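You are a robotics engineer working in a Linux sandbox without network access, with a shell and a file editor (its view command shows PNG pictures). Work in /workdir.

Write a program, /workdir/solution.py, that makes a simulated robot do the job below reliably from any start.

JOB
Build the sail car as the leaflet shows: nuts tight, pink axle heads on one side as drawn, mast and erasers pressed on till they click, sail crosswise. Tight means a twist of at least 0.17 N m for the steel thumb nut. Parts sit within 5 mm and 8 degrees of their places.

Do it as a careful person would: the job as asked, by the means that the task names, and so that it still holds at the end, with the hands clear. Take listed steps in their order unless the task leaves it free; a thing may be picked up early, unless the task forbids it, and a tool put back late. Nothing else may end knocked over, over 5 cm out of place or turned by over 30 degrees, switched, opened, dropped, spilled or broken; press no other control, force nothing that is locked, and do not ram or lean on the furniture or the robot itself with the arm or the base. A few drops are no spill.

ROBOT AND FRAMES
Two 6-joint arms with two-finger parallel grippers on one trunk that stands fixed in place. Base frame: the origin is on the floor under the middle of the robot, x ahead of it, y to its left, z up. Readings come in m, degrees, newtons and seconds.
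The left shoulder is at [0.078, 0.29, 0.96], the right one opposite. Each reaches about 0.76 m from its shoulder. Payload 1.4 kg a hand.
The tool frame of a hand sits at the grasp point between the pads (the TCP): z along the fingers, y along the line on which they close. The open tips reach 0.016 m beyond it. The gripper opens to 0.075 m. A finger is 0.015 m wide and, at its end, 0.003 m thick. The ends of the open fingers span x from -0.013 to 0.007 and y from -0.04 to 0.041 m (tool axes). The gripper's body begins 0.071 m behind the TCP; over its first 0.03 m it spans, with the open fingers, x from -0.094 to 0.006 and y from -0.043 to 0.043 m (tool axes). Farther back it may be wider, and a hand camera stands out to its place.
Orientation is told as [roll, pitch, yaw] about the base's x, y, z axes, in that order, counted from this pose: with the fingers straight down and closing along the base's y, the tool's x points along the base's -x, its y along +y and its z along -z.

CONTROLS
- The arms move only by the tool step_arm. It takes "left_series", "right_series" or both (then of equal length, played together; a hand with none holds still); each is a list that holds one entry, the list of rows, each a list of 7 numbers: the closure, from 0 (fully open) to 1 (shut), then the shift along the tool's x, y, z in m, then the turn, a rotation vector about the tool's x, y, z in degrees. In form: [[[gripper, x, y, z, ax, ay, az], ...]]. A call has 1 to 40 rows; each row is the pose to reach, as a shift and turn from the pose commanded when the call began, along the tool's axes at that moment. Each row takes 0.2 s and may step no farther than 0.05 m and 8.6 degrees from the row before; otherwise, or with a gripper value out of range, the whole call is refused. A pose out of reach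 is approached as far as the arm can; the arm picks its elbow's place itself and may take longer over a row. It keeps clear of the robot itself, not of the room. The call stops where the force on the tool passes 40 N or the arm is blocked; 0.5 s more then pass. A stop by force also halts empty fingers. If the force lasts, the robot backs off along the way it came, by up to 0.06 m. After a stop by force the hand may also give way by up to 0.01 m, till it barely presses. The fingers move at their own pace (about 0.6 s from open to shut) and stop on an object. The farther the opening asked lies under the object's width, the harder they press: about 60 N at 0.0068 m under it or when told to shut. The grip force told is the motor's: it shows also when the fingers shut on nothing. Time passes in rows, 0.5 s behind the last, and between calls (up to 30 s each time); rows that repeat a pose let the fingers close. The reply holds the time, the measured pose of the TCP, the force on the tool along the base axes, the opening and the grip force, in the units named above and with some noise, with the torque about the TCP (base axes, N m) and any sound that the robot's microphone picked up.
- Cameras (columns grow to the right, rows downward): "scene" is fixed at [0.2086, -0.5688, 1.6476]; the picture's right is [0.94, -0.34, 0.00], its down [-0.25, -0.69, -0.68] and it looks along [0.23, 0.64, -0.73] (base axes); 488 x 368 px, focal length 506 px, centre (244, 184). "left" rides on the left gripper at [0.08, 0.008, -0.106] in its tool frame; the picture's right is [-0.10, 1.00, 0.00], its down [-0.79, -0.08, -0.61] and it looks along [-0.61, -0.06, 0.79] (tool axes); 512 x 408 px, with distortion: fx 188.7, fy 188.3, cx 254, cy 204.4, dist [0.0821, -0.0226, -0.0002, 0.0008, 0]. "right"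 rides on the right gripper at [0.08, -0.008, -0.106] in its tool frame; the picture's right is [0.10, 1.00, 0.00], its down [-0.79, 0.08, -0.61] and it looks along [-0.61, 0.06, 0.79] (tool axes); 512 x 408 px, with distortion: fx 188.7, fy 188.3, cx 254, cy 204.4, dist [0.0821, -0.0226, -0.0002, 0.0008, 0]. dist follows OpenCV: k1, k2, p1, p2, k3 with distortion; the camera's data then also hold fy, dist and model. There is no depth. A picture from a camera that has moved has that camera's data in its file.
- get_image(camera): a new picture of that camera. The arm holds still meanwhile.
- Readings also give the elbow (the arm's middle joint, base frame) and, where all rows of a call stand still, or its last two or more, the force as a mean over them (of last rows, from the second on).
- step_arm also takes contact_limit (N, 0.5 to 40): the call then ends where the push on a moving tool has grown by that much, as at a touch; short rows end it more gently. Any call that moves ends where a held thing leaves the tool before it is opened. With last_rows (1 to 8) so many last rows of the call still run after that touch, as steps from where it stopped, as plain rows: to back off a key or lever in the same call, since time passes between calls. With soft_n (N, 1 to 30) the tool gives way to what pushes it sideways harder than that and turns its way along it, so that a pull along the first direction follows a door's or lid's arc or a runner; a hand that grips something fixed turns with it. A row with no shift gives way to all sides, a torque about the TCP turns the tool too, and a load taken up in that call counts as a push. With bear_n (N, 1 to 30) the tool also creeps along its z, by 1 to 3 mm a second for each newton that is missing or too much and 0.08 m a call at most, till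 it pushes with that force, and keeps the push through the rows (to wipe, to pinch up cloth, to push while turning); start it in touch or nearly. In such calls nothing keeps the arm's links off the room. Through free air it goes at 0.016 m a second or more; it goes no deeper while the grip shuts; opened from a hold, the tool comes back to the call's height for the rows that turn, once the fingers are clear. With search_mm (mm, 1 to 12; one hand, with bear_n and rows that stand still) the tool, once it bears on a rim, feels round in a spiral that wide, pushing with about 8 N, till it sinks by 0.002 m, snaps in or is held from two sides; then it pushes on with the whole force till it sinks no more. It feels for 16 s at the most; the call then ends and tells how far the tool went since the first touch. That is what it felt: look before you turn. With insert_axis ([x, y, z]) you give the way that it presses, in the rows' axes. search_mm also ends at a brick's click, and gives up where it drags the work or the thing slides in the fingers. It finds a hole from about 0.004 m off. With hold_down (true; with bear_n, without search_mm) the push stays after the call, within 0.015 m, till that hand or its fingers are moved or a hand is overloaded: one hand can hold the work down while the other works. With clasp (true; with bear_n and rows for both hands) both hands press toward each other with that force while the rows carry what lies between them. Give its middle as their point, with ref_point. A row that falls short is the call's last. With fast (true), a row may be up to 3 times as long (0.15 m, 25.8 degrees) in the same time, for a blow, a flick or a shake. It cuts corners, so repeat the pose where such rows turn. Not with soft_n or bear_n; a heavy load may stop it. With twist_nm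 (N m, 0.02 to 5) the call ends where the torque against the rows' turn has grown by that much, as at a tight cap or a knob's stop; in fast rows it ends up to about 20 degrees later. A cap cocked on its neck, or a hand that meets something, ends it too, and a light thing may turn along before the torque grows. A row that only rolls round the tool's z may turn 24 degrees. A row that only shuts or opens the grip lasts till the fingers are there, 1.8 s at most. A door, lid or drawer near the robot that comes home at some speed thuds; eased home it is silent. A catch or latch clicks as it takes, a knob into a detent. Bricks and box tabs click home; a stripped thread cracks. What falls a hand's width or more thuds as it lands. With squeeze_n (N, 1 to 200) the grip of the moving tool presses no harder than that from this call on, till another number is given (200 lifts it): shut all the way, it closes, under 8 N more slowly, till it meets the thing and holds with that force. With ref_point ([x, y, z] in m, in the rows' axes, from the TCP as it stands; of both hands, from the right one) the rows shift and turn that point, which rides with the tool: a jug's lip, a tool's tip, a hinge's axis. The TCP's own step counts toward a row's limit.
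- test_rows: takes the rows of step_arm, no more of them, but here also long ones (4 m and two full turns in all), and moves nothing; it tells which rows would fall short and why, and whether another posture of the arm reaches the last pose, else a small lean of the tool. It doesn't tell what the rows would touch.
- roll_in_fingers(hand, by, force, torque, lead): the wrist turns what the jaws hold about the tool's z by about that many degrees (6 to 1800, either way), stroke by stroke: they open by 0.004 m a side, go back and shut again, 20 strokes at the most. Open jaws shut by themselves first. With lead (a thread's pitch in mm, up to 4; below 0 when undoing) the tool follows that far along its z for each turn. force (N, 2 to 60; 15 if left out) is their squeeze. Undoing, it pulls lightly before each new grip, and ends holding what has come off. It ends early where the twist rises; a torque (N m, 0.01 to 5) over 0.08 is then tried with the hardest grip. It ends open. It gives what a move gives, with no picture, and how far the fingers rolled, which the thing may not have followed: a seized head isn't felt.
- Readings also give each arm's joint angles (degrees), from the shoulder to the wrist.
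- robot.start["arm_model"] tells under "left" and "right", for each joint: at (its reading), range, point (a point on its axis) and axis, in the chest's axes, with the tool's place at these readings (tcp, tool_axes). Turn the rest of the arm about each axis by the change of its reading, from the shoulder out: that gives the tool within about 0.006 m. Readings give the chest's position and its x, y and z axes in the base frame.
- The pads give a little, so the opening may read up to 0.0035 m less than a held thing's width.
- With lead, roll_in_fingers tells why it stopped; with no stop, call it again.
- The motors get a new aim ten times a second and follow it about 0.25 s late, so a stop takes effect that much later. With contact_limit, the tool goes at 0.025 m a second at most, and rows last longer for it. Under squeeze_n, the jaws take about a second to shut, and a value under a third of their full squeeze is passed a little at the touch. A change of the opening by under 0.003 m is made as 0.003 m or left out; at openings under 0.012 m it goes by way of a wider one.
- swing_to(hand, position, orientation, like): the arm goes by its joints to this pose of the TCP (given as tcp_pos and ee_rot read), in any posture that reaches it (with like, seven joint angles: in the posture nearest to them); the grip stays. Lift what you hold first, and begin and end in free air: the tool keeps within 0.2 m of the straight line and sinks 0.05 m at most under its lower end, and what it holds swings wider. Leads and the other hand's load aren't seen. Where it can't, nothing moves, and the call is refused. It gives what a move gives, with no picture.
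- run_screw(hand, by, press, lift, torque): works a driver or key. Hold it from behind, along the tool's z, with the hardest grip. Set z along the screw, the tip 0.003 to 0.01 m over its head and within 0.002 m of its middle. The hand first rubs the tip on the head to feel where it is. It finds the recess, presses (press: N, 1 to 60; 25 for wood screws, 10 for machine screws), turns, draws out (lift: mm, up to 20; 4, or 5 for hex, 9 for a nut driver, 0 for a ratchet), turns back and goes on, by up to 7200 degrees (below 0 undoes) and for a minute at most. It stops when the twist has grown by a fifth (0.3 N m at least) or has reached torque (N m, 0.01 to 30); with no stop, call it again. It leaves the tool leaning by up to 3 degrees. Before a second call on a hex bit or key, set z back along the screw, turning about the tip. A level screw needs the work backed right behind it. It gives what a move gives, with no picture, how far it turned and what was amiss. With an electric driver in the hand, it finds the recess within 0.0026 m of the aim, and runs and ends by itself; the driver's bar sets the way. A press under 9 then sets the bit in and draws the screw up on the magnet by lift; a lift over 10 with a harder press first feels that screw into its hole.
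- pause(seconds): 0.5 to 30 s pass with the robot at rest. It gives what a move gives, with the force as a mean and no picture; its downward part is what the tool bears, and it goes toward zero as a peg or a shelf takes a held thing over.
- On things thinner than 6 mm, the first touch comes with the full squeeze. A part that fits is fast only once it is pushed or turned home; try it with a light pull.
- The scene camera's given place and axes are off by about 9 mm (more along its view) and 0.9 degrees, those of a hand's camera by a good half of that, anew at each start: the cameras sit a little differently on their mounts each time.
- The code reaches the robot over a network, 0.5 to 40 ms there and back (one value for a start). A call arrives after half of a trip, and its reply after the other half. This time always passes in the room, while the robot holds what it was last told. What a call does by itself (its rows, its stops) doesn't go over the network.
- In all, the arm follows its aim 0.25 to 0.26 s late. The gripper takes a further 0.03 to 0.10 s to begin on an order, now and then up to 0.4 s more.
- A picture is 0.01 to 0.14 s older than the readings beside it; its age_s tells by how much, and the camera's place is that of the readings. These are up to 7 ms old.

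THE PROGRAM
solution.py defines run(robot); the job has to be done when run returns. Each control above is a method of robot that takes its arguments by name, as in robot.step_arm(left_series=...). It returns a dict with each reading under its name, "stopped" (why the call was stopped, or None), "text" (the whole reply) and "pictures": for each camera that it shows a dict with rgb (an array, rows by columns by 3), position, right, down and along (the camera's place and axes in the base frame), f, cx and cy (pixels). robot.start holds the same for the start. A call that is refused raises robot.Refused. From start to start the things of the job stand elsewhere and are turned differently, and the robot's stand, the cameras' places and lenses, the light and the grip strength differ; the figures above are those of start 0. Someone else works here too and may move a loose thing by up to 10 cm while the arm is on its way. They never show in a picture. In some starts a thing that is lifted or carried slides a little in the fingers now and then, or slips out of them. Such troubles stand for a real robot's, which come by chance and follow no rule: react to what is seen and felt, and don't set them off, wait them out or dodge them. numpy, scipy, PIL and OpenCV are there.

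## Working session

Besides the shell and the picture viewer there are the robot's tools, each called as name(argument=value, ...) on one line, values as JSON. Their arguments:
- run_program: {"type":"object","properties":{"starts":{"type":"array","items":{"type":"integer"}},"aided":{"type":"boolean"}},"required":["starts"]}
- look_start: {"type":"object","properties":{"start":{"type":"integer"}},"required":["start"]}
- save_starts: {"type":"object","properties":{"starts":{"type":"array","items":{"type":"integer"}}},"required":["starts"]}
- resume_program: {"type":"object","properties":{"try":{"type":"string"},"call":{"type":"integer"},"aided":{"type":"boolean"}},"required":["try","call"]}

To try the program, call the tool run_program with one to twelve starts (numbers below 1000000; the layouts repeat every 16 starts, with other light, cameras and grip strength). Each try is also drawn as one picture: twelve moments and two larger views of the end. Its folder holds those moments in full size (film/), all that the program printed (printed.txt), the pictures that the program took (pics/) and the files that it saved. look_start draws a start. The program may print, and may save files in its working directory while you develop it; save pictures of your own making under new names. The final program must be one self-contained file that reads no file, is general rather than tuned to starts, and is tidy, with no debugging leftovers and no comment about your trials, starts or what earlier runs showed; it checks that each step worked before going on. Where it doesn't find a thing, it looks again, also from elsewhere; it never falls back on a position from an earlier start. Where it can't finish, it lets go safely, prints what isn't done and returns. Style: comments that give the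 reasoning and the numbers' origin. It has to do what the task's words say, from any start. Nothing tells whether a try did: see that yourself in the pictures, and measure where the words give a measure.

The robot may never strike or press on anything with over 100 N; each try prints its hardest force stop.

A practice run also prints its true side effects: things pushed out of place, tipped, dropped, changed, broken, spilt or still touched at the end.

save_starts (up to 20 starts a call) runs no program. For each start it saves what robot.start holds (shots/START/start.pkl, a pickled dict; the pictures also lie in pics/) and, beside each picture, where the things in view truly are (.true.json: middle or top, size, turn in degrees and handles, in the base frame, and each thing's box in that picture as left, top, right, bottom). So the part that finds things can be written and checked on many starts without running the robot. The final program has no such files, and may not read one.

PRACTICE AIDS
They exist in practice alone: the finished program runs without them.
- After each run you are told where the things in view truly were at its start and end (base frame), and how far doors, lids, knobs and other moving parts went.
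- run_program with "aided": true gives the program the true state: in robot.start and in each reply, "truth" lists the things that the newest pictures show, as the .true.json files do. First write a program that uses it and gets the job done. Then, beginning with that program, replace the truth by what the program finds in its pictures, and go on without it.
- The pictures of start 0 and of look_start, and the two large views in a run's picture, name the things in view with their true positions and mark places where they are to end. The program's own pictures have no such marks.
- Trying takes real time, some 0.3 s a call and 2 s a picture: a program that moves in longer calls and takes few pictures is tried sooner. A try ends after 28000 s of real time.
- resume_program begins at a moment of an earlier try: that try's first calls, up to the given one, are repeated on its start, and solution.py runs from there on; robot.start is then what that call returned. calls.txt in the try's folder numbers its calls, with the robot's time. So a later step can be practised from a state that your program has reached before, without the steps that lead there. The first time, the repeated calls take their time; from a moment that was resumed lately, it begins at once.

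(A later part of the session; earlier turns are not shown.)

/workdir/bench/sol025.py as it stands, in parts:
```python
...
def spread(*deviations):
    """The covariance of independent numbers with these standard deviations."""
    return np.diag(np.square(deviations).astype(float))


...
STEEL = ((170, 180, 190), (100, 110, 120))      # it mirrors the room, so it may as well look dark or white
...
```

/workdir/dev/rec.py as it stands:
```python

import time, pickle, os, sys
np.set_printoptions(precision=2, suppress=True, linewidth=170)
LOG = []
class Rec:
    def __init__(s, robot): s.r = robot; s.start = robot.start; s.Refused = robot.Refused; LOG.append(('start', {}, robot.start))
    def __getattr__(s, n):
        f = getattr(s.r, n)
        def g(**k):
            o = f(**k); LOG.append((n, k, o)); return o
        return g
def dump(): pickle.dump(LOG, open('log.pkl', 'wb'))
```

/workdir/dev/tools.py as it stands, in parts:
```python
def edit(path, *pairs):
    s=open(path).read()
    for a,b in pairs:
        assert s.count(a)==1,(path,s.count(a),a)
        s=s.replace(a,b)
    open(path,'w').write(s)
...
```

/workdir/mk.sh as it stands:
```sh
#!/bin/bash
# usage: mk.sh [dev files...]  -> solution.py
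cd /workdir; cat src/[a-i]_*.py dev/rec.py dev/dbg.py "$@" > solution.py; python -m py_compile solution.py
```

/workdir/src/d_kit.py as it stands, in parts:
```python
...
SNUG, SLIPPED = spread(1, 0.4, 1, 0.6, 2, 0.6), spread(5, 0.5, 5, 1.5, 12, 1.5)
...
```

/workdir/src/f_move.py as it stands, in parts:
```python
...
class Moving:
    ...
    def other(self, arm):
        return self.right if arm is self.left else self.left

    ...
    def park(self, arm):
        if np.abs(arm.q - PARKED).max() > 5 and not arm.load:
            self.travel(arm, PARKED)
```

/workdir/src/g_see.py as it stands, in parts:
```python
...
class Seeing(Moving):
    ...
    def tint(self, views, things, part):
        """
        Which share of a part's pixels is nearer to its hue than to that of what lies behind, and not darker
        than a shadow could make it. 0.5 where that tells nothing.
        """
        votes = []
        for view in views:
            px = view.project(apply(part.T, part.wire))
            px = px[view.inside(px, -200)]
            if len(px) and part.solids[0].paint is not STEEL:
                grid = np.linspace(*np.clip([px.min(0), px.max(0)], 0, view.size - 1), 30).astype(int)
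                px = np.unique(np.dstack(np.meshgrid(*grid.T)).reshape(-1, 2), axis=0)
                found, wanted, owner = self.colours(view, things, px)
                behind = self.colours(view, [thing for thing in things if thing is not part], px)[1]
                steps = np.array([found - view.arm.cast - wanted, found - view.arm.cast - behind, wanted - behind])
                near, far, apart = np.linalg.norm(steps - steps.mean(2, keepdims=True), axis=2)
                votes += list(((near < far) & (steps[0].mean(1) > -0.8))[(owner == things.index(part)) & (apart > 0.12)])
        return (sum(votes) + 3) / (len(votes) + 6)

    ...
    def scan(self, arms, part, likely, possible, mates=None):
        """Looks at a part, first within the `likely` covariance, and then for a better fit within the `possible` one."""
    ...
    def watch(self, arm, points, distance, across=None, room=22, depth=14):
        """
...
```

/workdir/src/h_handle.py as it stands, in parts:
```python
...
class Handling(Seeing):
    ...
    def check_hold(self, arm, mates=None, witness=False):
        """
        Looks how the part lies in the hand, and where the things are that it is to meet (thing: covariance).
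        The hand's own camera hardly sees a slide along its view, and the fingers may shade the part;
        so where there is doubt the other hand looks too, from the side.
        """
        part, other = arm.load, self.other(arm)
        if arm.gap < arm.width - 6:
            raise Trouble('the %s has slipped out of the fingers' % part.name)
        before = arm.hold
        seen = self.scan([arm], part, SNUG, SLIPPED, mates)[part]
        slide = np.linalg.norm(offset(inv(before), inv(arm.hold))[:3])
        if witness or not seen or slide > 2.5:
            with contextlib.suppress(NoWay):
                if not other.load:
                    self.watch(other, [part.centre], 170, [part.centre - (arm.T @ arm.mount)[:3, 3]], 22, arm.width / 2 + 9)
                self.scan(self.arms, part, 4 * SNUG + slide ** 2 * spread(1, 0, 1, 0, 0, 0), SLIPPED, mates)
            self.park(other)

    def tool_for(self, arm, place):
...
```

```bash
cd /workdir; cat src/i_build.py | tail -n +331
```

```text
        self.take(plan)
        plan.arm.engaged = True
        return plan.arm

    def begun(self, part, place, way, rim):
        """Whether an earlier go has left the part on its mate, past the rim."""
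        if self.holder(part):
            return False
        self.seek(part)
        rest = place[:3, 3] - part.p
        return np.linalg.norm(np.cross(rest, way)) < 6 and rest @ way < rim - 2.5 and angle(part.axis, part.nearest(place)[:3, 2]) < 20

    def approach(self, part, seat, way, rim, lead, mates, pressed=False, arms=None, reserved=()):
        """Brings the part `lead` mm before the rim of its seat(). Returns the arm, and the seat as the part is held."""
        arms = arms or self.arms
        if self.begun(part, seat(), way, rim):
            arm = self.regrip(part, seat(), way if pressed else None, arms, reserved)
        else:
            route = [shifted(seat(), -(rim + lead) * way), seat()]
            arm = self.bring(part, [Stay(arm, part, route, way if pressed else None, 0, reserved) for arm in arms], mates).arm
        return arm, part.nearest(seat())

    def snap(self, arm, place, way, backing=None):
        """
        Slides an eraser onto its pencil and presses it home; with the pencil in it, it can be gripped harder.
        It doesn't click while it is 7 degrees aslant, which it can be between the pads; so both slants are tried.
        """
        self.enter(arm, place, way, SOCKET, 0 * Z, 1.2)
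        self.slide_home(arm, place, way, SOCKET, 8, 2, 8)
        self.grip(arm, 0, FIRM)
        for slant, peaks in ((0, (15, 20, 25)), (6, (22,)), (-6, (22,)), (0, (30,))):
            self.press(arm, turned(place, slant * arm.T[:3, 1], apply(place, SOCKET / 2 * Z)), way, peaks, backing)
        if not arm.load.fast:
            # Left loose it would droop, so it is drawn off for another go. One that won't come off is home.
            self.glide(arm, self.tool_for(arm, shifted(place, -(SOCKET + 10) * way)), 7, free=False)
            arm.engaged = arm.load.fast = self.short_of(arm, place, way) < 10
            if not arm.engaged:
                raise Trouble('the %s does not click' % arm.load.name)

    def fit_deck(self):
        seat, rim = partial(self.on_car, (0, 0, DECK_TOP - 4)), STUD_TOP - CHASSIS_TOP
        arm, place = self.approach(self.deck, seat, -Z, rim, 6, {self.chassis: CRADLED})
        self.enter(arm, place, -Z, rim, 0 * Z, 0.8)
        self.slide_home(arm, place, -Z, rim, 16, 2, 5)      # if a fingertip lands first, it slides down the rest
        self.let_go(arm)
        self.confirm(arm, self.deck, place)

    def fit_nut(self, number):
        seat = partial(self.on_car, ((-STUD_X, STUD_X)[number], 0, NUT_SEAT + 6))
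        if not any(nut.fast or self.holder(nut) for nut in self.nuts):
            self.nuts.sort(key=lambda nut: np.linalg.norm(nut.p - seat()[:3, 3]))
        nut = self.nuts[number]
        if not self.begun(nut, seat(), -Z, 6):
            arm = self.hook_in(nut, seat, 6, -NUT_HEIGHT / 2 * Z, -1)
            self.let_go(arm)
            self.confirm(arm, nut, nut.nearest(seat()))
        self.screw_down(nut)

    def make_room(self):
        """The mast's eraser is laid elsewhere if it lies where the car grows, or where that will keep the hands from it."""
        cap, later = self.cap, [copy.copy(part) for part in (*self.wheels, self.mast, self.sail)]
        places = [along((x, y, WHEEL_RADIUS), Y) for x in (-AXLE_X, AXLE_X) for y in (-WHEEL_Y, WHEEL_Y)]
        for part, T in zip(later, places + [pose((MAST_X, 0, MAST_FOOT + z)) for z in (0, COLLAR_TOP)]):
            part.T = T
        top = self.on_car((MAST_X, 0, MAST_FOOT + MAST_LENGTH - SOCKET))
        goals = self.stays(cap, [shifted(top, (SOCKET + 10) * Z), top], -Z)
        if self.holder(cap):
            return self.put_down(self.holder(cap))
        if in_lanes(apply(cap.T, cap.wire)).any() or not self.match(self.lying(cap, cap.T, later), self.lying(cap, cap.T)):
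            plan = self.detour(cap, goals, later=later)
            if plan:
                self.go_round(plan)
        self.room_made = True

    def fit_wheel(self, wheel, x, side):
        """
        The hub passes the chassis by 1.7 mm and the tyre its frame by 2.4 mm. So the wheel comes down farther out
        till the hub is beside the chassis, 8.5 mm over its place, and goes inward there, just above the frame.
        """
        def at(out, up):
            place = along((x, side * (WHEEL_Y + out), WHEEL_RADIUS + up), Y)
            return wheel.nearest(place) if self.holder(wheel) else place

        wheel.fitted = not self.holder(wheel) and sits(wheel, at(0, 0))
        if wheel.fitted:
            return
        arm = self.bring(wheel, self.stays(wheel, [at(4, 22), at(0, 0)]), {}).arm
        self.glide(arm, self.tool_for(arm, at(4, 9)), 7, free=False)
        # On its frame the wheel stops 5.8 mm short. A stop nearly as high passes once there has been no lower one.
        for out, enough in ((-0.3, 2.5), (0, 2.5), (1.5, 3), (-2, 3.5), (3, 4.5), (-4, 4.5)):
            if not out:
                # The hand's own camera sees the wheel edge on, and misses a slide.
                self.glide(arm, self.tool_for(arm, at(2, 16)), 7, free=False)
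                self.check_hold(arm, witness=True)
            self.glide(arm, self.tool_for(arm, at(out, 9)), 5, free=False)
            self.home_in(arm, self.tool_for(arm, at(out, 9)), arm.hold[:3, 3], 1.2, Z, 2)
            if self.feed(arm, at(out, 0), -Z, 12, 0) < enough:
                self.let_go(arm)
                return self.confirm(arm, wheel, wheel.nearest(at(0, 0)))
        self.glide(arm, self.tool_for(arm, at(2, 25)), 9, free=False)
        raise Trouble('the wheel does not go down into its frame')

    def fit_axle(self, axle, x, near, far):
        """
        A wheel that the axle drags along is cocked by its frame and locks on it; so the right hand holds the far
        one, loosely enough for the axle's point to roll it into line. The last 5 mm, for which the fingers need
        another grasp, are left till the eraser goes on.
        """
        seat, rim = partial(self.on_car, (x, HEAD_END + 5, AXLE_HEIGHT), -Y), AXLE_LENGTH - HEAD_LENGTH - 3.5
        reserved = self.room_to_hold(self.right, far, far.T)
        arm, place = self.approach(axle, seat, -Y, rim, 12, {self.chassis: CRADLED}, False, [self.left], reserved)
        self.regrip(far, far.T, None, [self.right], self.room_for(arm, self.tool_for(arm, place)))
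        self.grip(self.right, self.right.gap + 3.2)
        if not arm.engaged:
            self.check_hold(arm, {near: spread(1, 1, 0.3, 1, 1, 1)}, witness=True)
        self.enter(arm, place, place[:3, 2], rim, AXLE_LENGTH * Z, 1.5)
        near.fast = far.fast = True
        self.slide_home(arm, place, place[:3, 2], rim, 15, 4, 3)
        place = shifted(place, -self.short_of(arm, place, -Y) * -Y)
        self.let_go(self.right)
        self.park(self.right)
        self.let_go(arm)
        for wheel in (near, far):
            wheel.T = wheel.nearest(along((x, np.sign(wheel.p[1]) * (WHEEL_Y - 0.5), WHEEL_RADIUS), Y))
        self.confirm(arm, axle, place, doubt=GROOVED)

    def fit_hub(self, hub, axle, x):
        """The left hand holds the axle's head, and first pushes it home, so that the right wheel leaves room."""
        seat = partial(self.on_car, (x, HEAD_END - AXLE_LENGTH + SOCKET, AXLE_HEIGHT), -Y)
        home = self.on_car((x, HEAD_END, AXLE_HEIGHT), -Y)
        reserved = self.room_to_hold(self.left, axle, axle.nearest(home), -Y)
        arm, place = self.approach(hub, seat, Y, SOCKET, 14, {}, True, [self.right], reserved)
        self.regrip(axle, home, -Y, [self.left], self.room_for(arm, self.tool_for(arm, place)))
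        self.feed(self.left, axle.nearest(home), -Y, 8, 4)
        self.lean({self.left: [(axle.T, -force * Y) for force in (2, 4, 6, 6, 6, 4, 2)]})
        self.snap(arm, place, Y, axle.T)
        axle.fast = hub.fast
        self.let_go(arm)
        self.let_go(self.left)
        self.confirm(self.left, axle, axle.nearest(home), doubt=GROOVED)
        self.confirm(arm, hub, place)

    def fit_mast(self):
        seat, rim = partial(self.on_car, (MAST_X, 0, MAST_FOOT)), CHASSIS_TOP - MAST_FOOT
        if self.begun(self.mast, seat(), -Z, rim):
            arm = self.regrip(self.mast, seat(), -Z, self.arms)
        else:
            arm = self.hook_in(self.mast, seat, rim, 0 * Z, 1, -Z)
        place = self.mast.nearest(seat())
        self.feed(arm, place, -Z, 8, 2)
        self.press(arm, place, -Z, (15, 20, 25, 30))
        if not self.mast.fast:
            raise Trouble('the mast does not click')
        self.let_go(arm)
        self.confirm(arm, self.mast, place)

    def fit_sail(self):
        """High over the mast the arms reach only straight ahead, so the sail may have to go on askew."""
        sail, rim, self.sail_squared = self.sail, MAST_LENGTH - COLLAR_TOP, False
        if self.begun(sail, self.on_mast(COLLAR_TOP), -self.mast.axis, rim):
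            arm = self.regrip(sail, self.on_mast(COLLAR_TOP, self.sail_askew()), None, self.arms)
            place = sail.nearest(self.on_mast(COLLAR_TOP, self.sail_askew()))
        else:
            goals = [goal for yaw in (0, -20, 20, -35, 35, -50, 50) for goal in self.stays(
                sail, [self.on_mast(MAST_LENGTH + 12, yaw), self.on_mast(COLLAR_TOP, yaw)], extra=abs(yaw) / 60)]
            if not self.holder(sail) and sail.axis[2] > 0.98:
                self.offer_sail(goals)
            plan = self.bring(sail, goals, {self.mast: hinged(self.mast, self.mast.p, 0.3, 0.5)})
            arm, place = plan.arm, self.on_mast(COLLAR_TOP, offset(self.on_mast(0), plan.places[0])[5])
        self.enter(arm, place, -self.mast.axis, rim, 0 * Z, 1.2)
        self.slide_home(arm, place, -self.mast.axis, rim, 16, 2)
        self.let_go(arm)
        self.confirm(arm, sail, place, doubt=PLACED + SWUNG)

    def offer_sail(self, goals):
        """Turns the sail where it stands, if a hand can then take it much better."""
        best = np.inf, 0, None
        for yaw in (0, -30, 30, -50, 50):
            T, effort = self.sail.T @ pose(R=spin(2, yaw)), 4 * bool(yaw)
            plan = best[0] > effort and self.match(self.lying(self.sail, T), goals)
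            if plan and plan.cost + effort < best[0] and (not yaw or self.at_card(T)):
                best = plan.cost + effort, yaw, T
        if best[1]:
            self.turn_sail(best[2])

    def at_card(self, T):
        """An arm, its tool's pose with the fingertips at the card of a sail in pose T, and the way they come; or None."""
        best = np.inf, None
        for arm, like, pitch in itertools.product(self.arms, self.sail.likes, range(40, 81, 10)):
            R, way = (T @ like)[:3, :3] @ spin(1, -pitch) @ DOWN, (T @ like)[:3, 0]
            tool = pose(apply(T, 50 * Z) - 0.3 * way - R @ TIP_CORNERS[-1], R)
            tools = np.array([tool, shifted(tool, -60 * way)])
            costs, postures = arm.unease(tools)
            if costs.max() < best[0]:
                things = self.standing([self.sail]) + self.other(arm).show(PARKED)
                gap = min(clearance(arm.show(q, each, 66), things, 25) for q, each in zip(postures, tools))
                if gap > 10 and costs.max() + (25 - gap) / 5 < best[0]:
                    best = costs.max() + (25 - gap) / 5, (arm, tool, way)
        for arm in self.arms:
            arm.show()
        return best[1]

    def turn_sail(self, T):
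        """
        Both fingertips come up to the card, one on each side of the tube, and so turn it square to the hand.
        Close together they catch it up to 60 degrees askew; then they spread, and go on till both just touch.
        """
        sail, found = self.sail, self.at_card(T)
        if not found:
            raise NoWay('no hand can turn the sail')
        arm, tool, way = found
        self.park(self.other(arm))
        arm.opening, sail.stored = 28, False
        self.travel(arm, shifted(tool, -60 * way))
        self.look([arm], {sail: SWUNG})
        drift = (sail.at(50) - apply(T, 50 * Z)) * [1, 1, 0]
        tool = shifted(tool, drift)
        self.glide(arm, shifted(tool, -12 * way), 7)
        self.grip(arm, 66)
        self.glide(arm, shifted(tool, -way), 4)
        self.home_in(arm, tool, TIP * Z, 0.8, Z, 3)
        self.glide(arm, shifted(tool, -60 * way), 9)
        sail.T = shifted(T, drift)
        if not self.scan([arm], sail, SWUNG, 9 * SWUNG)[sail]:
            sail.lose()
            raise Trouble('the sail has not stayed in its place')

    def sail_askew(self):
        return (offset(self.on_mast(0), self.sail.T)[5] + 90) % 180 - 90

    def square_sail(self):
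        yaw = self.sail_askew()
        rest = np.sign(yaw) * 35 * (abs(yaw) > 58)
        self.turn_sail(self.on_mast(COLLAR_TOP, rest))
        self.sail_squared = not rest

    def fit_cap(self):
        seat = partial(self.on_mast, MAST_LENGTH - SOCKET)
        arm, place = self.approach(self.cap, seat, -Z, SOCKET, 12, {self.mast: hinged(self.mast, self.mast.p, 0.3, 0.5)}, True)
        self.snap(arm, place, -self.mast.axis)
        self.let_go(arm)
        self.confirm(arm, self.cap, place, {self.sail: SWUNG})

    def steps(self):
        """Each step's name, whether it is done, and how to do it."""
        ends = list(enumerate(((-AXLE_X, 'rear'), (AXLE_X, 'front'))))
        yield 'finding the kit', all(arm.flaws.fixes for arm in self.arms), self.survey
        yield 'the deck', self.deck.fitted, self.fit_deck
        for i, (_, end) in ends:
            yield 'the %s nut' % end, self.nuts[i].fast, partial(self.fit_nut, i)
        yield 'making room', self.room_made, self.make_room
        for wheel, ((side, name), (_, (x, end))) in zip(self.wheels, itertools.product(((1, 'left'), (-1, 'right')), ends[::-1])):
            yield 'the %s %s wheel' % (name, end), wheel.fitted, partial(self.fit_wheel, wheel, x, side)
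        for i, (x, end) in ends:
            yield 'the %s axle' % end, self.axles[i].fitted, partial(self.fit_axle, self.axles[i], x, *self.wheels[1 - i::2])
        for i, (x, end) in ends:
            yield 'the %s hub eraser' % end, self.hubs[1 - i].fast, partial(self.fit_hub, self.hubs[1 - i], self.axles[i], x)
        yield 'the mast', self.mast.fast, self.fit_mast
        yield 'the sail', self.sail.fitted, self.fit_sail
        yield 'the sail crosswise', self.sail_squared and abs(self.sail_askew()) < 5, self.square_sail
        yield 'the mast eraser', self.cap.fast, self.fit_cap

    def undone(self):
        return [(name, step) for name, done, step in self.steps() if not done]

    def attempt(self, name, step, troubled, go):
        """One go at a step; after a step with trouble the hands are first got clear. Returns the name if there is new trouble."""
        try:
            if troubled:
                self.recover(go % 3 == 2 or troubled != name)
            # A part whose place isn't known may be in the way.
            for part in self.parts:
                if step != self.survey and not any(arm.load for arm in self.arms):
                    self.seek(part)
            step()
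        except Trouble as trouble:
            print('At %s: %s.' % (name, trouble))
            for arm in self.arms:
                arm.shunned += [arm.q] * bool(np.abs(arm.q - PARKED).max() > 5)
            return name
        for arm in self.arms:
            arm.shunned = []
        return None

    def build(self):
        """Always does the first step that isn't done, so a part that has come out of its place is put back."""
        goes, troubled = collections.Counter(), None
        while self.undone():
            name, step = self.undone()[0]
            goes[name] += 1
            if goes[name] > GOES:
                break
            troubled = self.attempt(name, step, troubled, goes[name] - 1)
        for _ in range(3):
            try:
                self.recover(True)
                break
            except Trouble as trouble:
                print('While clearing away: %s.' % trouble)
        print('Not done: %s.' % ', '.join(name for name, _ in self.undone()) if self.undone() else 'The sail car is built.')


def run(robot):
    Building(robot).build()
```

```bash
cd /workdir; cat dev/tools.py | head -30; cat /tmp/mk2.sh; cat dev/full.py; cat > /tmp/e1.py <<'EOF'
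import sys; sys.path.insert(0,'dev')
from tools import edit
edit('src/h_handle.py', ("""            with contextlib.suppress(NoWay):
                if not other.load:
                    self.watch(other, [part.centre], 170, [part.centre - (arm.T @ arm.mount)[:3, 3]], 22, arm.width / 2 + 9)
                self.scan(self.arms, part, 4 * SNUG + slide ** 2 * spread(1, 0, 1, 0, 0, 0), SLIPPED, mates)
            self.park(other)
""", """            for distance in () if other.load else (220, 300):
                with contextlib.suppress(NoWay):
                    self.watch(other, [part.centre], distance, [part.centre - (arm.T @ arm.mount)[:3, 3]], 22, arm.width / 2 + 9)
                    break
            self.scan(self.arms, part, 4 * SNUG + slide ** 2 * spread(1, 0, 1, 0, 0, 0), SLIPPED, mates)
            self.park(other)
"""))
edit('src/g_see.py', ("""            if len(px) and part.solids[0].paint is not STEEL:
""", """            edge_on = part is self.sail is view.arm.load
            if len(px) and part.solids[0].paint is not STEEL and not edge_on:
"""))
EOF
python /tmp/e1.py; grep -n "def park" -A22 src/f_move.py; cat /tmp/w1.py
```

```text
def edit(path, *pairs):
    s=open(path).read()
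    for a,b in pairs:
        assert s.count(a)==1,(path,s.count(a),a)
        s=s.replace(a,b)
    open(path,'w').write(s)
def between(path, a, b, new):
    s=open(path).read(); i=s.index(a); j=s.index(b,i) if b else len(s)
    open(path,'w').write(s[:i]+new+s[j:])
cd /workdir
(timeout 560 python dev/mock.py "range(16,24)" $1 > /tmp/m1.txt 2>&1 &  timeout 560 python dev/mock.py "range(24,32)" $1 > /tmp/m2.txt 2>&1; wait)
cat /tmp/m1.txt /tmp/m2.txt | python -c "
import sys,re
for l in sys.stdin:
    if l.startswith('LAYOUT'): print('\n'+' '.join(l.split()[1:3]),end=': ')
    elif 'FAIL' in l or 'Error' in l: print(l.strip(),end=' | ')
    elif ' cost ' in l: print(re.sub(r' src.*','',l.strip()).replace(' cost','').replace('left','L').replace('right','R').replace(' eraser',''),end=' | ')
    elif 'mm/N' in l: print('N'+l.split(' N')[1].rstrip().replace(' False',''),end=' | ')
print()"
# The whole job with checkpoints; JOBS may limit a start to the steps whose names hold one of the words.
def run(robot):
    robot = Rec(robot)
    try:
        if JOBS.get(my_start()) == 'probe': return probe(robot)
        c, extra = restore(Building, robot)
        words, attempt, steps = JOBS.get(my_start()), c.attempt, c.steps
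        c.steps = lambda: [(name, done or bool(i and words and not any(w in name for w in words)), step) for i, (name, done, step) in enumerate(steps())]
        def go(name, step, troubled, n):
            i = [s[0] for s in steps()].index(name)
            dbg('=== STEP', i, name, 'go', n)
            bad = attempt(name, step, troubled, n)
            tr(c, ['scene'], *[n for k, v in NAMES.items() if k in name for n in v])
            if not bad: checkpoint(c, '%d' % i, step=i)
            return bad
        c.attempt = go
        c.build()
        dbg('END')
    except Exception as e:
        dbg(traceback.format_exc()[-900:]); print('CRASHED', repr(e))
    finally:
        dump()
NAMES = {'deck': ['deck'], 'nut': ['nut'], 'room': ['orange'], 'wheel': ['wheel'], 'axle': ['axle', 'wheel'], 'hub': ['hub', 'axle'], 'the mast': ['mast', 'chassis'], 'sail': ['card']}
def _pt(self, o, arm, *a, **k): tr(self, [arm.name], arm.load.name.split()[0][:4], *['wheel'] * (arm.load.name == 'axle'), *['axle'] * ('hub' in arm.load.name), near=lambda p: abs(p[1]) < 170)
_wrap(Building, 'snap', _pt); _wrap(Fitting, 'feed', _pt)
def probe(robot):
    """Where does the robot refuse to go near its body? Rows in toward the chest, with random tool orientations."""
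    c, out, rng = Building(robot), [], np.random.default_rng(0)
    for arm in c.arms: c.anchor(arm)
    for n in range(700):
        arm = c.arms[n % 2]
        while True:
            R = spin(2, rng.uniform(-120, 120)) @ spin(0, rng.normal() * 25) @ spin(1, -rng.uniform(-30, 80)) @ spin(2, rng.uniform(-110, 110)) @ DOWN
            y, z = arm.side * rng.uniform(-150, 400), rng.uniform(-215, -120)
            T = np.array([pose((x, y, z), R) for x in np.arange(450, 200, -10.0)])
            q, spare = solve_joints(T, arm.side)
            ok = (spare > 5) & (q > LOWEST - 5).all(1) & (q < HIGHEST + 5).all(1)
            if ok[:10].all(): break
        k = len(ok) if ok.all() else ok.argmin()
        aims = list(np.linspace(arm.aim, q[0], 9)[1:-1]) + list(q[:k])
        try: text = robot.test_rows(**{arm.name + '_series': [arm.rows(aims)]})['text']
        except robot.Refused as e: text = 'REFUSED ' + str(e)
        out.append((arm.side, np.array(aims), text))
    pickle.dump(out, open('probe.pkl', 'wb'))
CAR = ['deck', 'room', 'wheel', 'axle', 'hub']
TOP = ['deck', 'nut', 'mast', 'sail']
JOBS = {}
185:    def park(self, arm):
186-        if np.abs(arm.q - PARKED).max() > 5 and not arm.load:
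187-            self.travel(arm, PARKED)
import sys; argv=sys.argv; sys.argv=['x']; __name__='m'
exec(open('/workdir/dev/mock.py').read()); VERBOSE=False
def ch(s, arm, mates=None, witness=False):
    part, other = arm.load, s.other(arm)
    if other.load or part.name not in ('sail','mast eraser','mast','wheel'): return
    for d in (170,240,320):
        t0=time.process_time()
        try:
            s.watch(other, [part.centre], d, [part.centre - (arm.T @ arm.mount)[:3, 3]], 22, arm.width / 2 + 9)
            line=unit(part.centre-(other.T@other.mount)[:3,3]); own=unit(part.centre-(arm.T@arm.mount)[:3,3])
            print(part.name[-5:], d, '%.1f/%.1f'%(abs(line@own), abs(line@arm.T[:3,1])), end=' | '); s.park(other); return
        except NoWay: pass
    print(part.name,'NONE',end=' | ')
Mock.check_hold=ch
for n in eval(argv[1]):
    c=mock(n); print('\n',n%16,end=': ')
    for name,done,step in c.steps():
        if not done: step()
```

```bash
cd /workdir; ./mk.sh dev/full.py; sed -i 's/for d in (170,240,320)/for d in (220,300)/' /tmp/w1.py; (timeout 400 python /tmp/w1.py "range(16,19)" > /tmp/a.txt 2>&1 & timeout 400 python /tmp/w1.py "range(19,22)" > /tmp/b.txt 2>&1; wait); cat /tmp/a.txt /tmp/b.txt | cut -c1-420; cat dev/resume.txt 2>/dev/null
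```

```text
 0: raser 300 0.0/0.9 | wheel 300 0.3/0.9 | wheel 300 0.3/0.9 | wheel 300 0.1/0.9 | wheel 300 0.2/0.9 | mast 220 0.4/0.8 | sail 220 0.1/0.9 | raser 220 0.5/0.8 | 
 1: raser 300 0.3/0.9 | wheel 300 0.2/0.9 | wheel 300 0.3/0.9 | wheel 300 0.1/0.9 | wheel 300 0.2/0.9 | mast 220 0.4/0.7 | sail 220 0.3/0.9 | raser 220 0.4/0.9 | 
 2: raser 300 0.3/0.9 | wheel 300 0.3/0.9 | wheel 300 0.3/0.9 | wheel 300 0.3/0.9 | wheel 300 0.2/0.9 | mast 220 0.4/0.8 | sail 220 0.1/0.9 | raser 220 0.5/0.8 | 
 3: raser 300 0.0/0.8 | wheel 300 0.3/0.9 | wheel 300 0.3/0.9 | wheel 300 0.1/0.9 | wheel 300 0.2/0.9 | mast 220 0.4/0.8 | sail 220 0.1/0.9 | raser 220 0.2/0.9 | 
 4: raser 300 0.1/0.9 | wheel 300 0.1/0.9 | wheel 300 0.3/0.9 | wheel 300 0.1/0.9 | wheel 300 0.3/0.9 | mast 300 0.1/0.9 | sail 220 0.1/1.0 | raser 220 0.1/0.9 | 
 5: raser 300 0.2/0.4 | wheel 300 0.2/0.9 | wheel 300 0.2/0.9 | wheel 300 0.1/0.9 | wheel 300 0.2/0.9 | mast 300 0.2/0.9 | sail 220 0.4/0.8 | raser 220 0.0/0.7 | 
runs/015_start24/cp_in.pkl
```

```bash
cd /workdir; sed -i 's/for distance in () if other.load else (220, 300):/for distance in () if other.load else (220, 260, 300):/' src/h_handle.py; ./mk.sh dev/full.py; cp solution.py bench/sol026.py; grep -n "def restore" -A18 dev/*.py | head -40
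```

```text
dev/dbg.py:90:def restore(cls, robot):
dev/dbg.py-91-    """A fresh object, or, in a resumed try, the one of the checkpoint named in dev/resume.txt."""
dev/dbg.py-92-    AIDED[0] = 'truth' in robot.start
dev/dbg.py-93-    if robot.start['time_s'] < 0.5:
dev/dbg.py-94-        START[0] = robot.start
dev/dbg.py-95-        return cls(robot), None
dev/dbg.py-96-    st = pickle.load(open('/workdir/' + [l for l in open('/workdir/dev/resume.txt').read().split() if 'start%d/' % my_start() in l][-1], 'rb'))
dev/dbg.py-97-    now, robot.start = robot.start, st['start']; START[0] = st['start']; BASE[0] = st['call']
dev/dbg.py-98-    c = cls(robot); c.chassis.T = st['chassis']; c.room_made = st.get('lanes', False); c.sail_squared = st.get('squared', False)
dev/dbg.py-99-    for p, d in zip(c.parts, st['parts']): p.__dict__.update(d)
dev/dbg.py-100-    for a, d in zip(c.arms, st['arms']):
dev/dbg.py-101-        a.flaws.__dict__.update(d.pop('flaws')); n = d.pop('load'); a.__dict__.update(d)
dev/dbg.py-102-        a.load = None if n is None else c.parts[n]; q = a.q; a.take(now)
dev/dbg.py-103-        if np.abs(q - a.q).max() > 0.3: print('resume: joints differ', a.q - q)
dev/dbg.py-104-    return c, st['extra']
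dev/dbg.py-105-def said(reply=None):
dev/dbg.py-106-    return [l for l in (reply or LOG[-1][2])['text'].splitlines() if not l.startswith(('left_', 'right_', 'chest', 'time_s'))]
```

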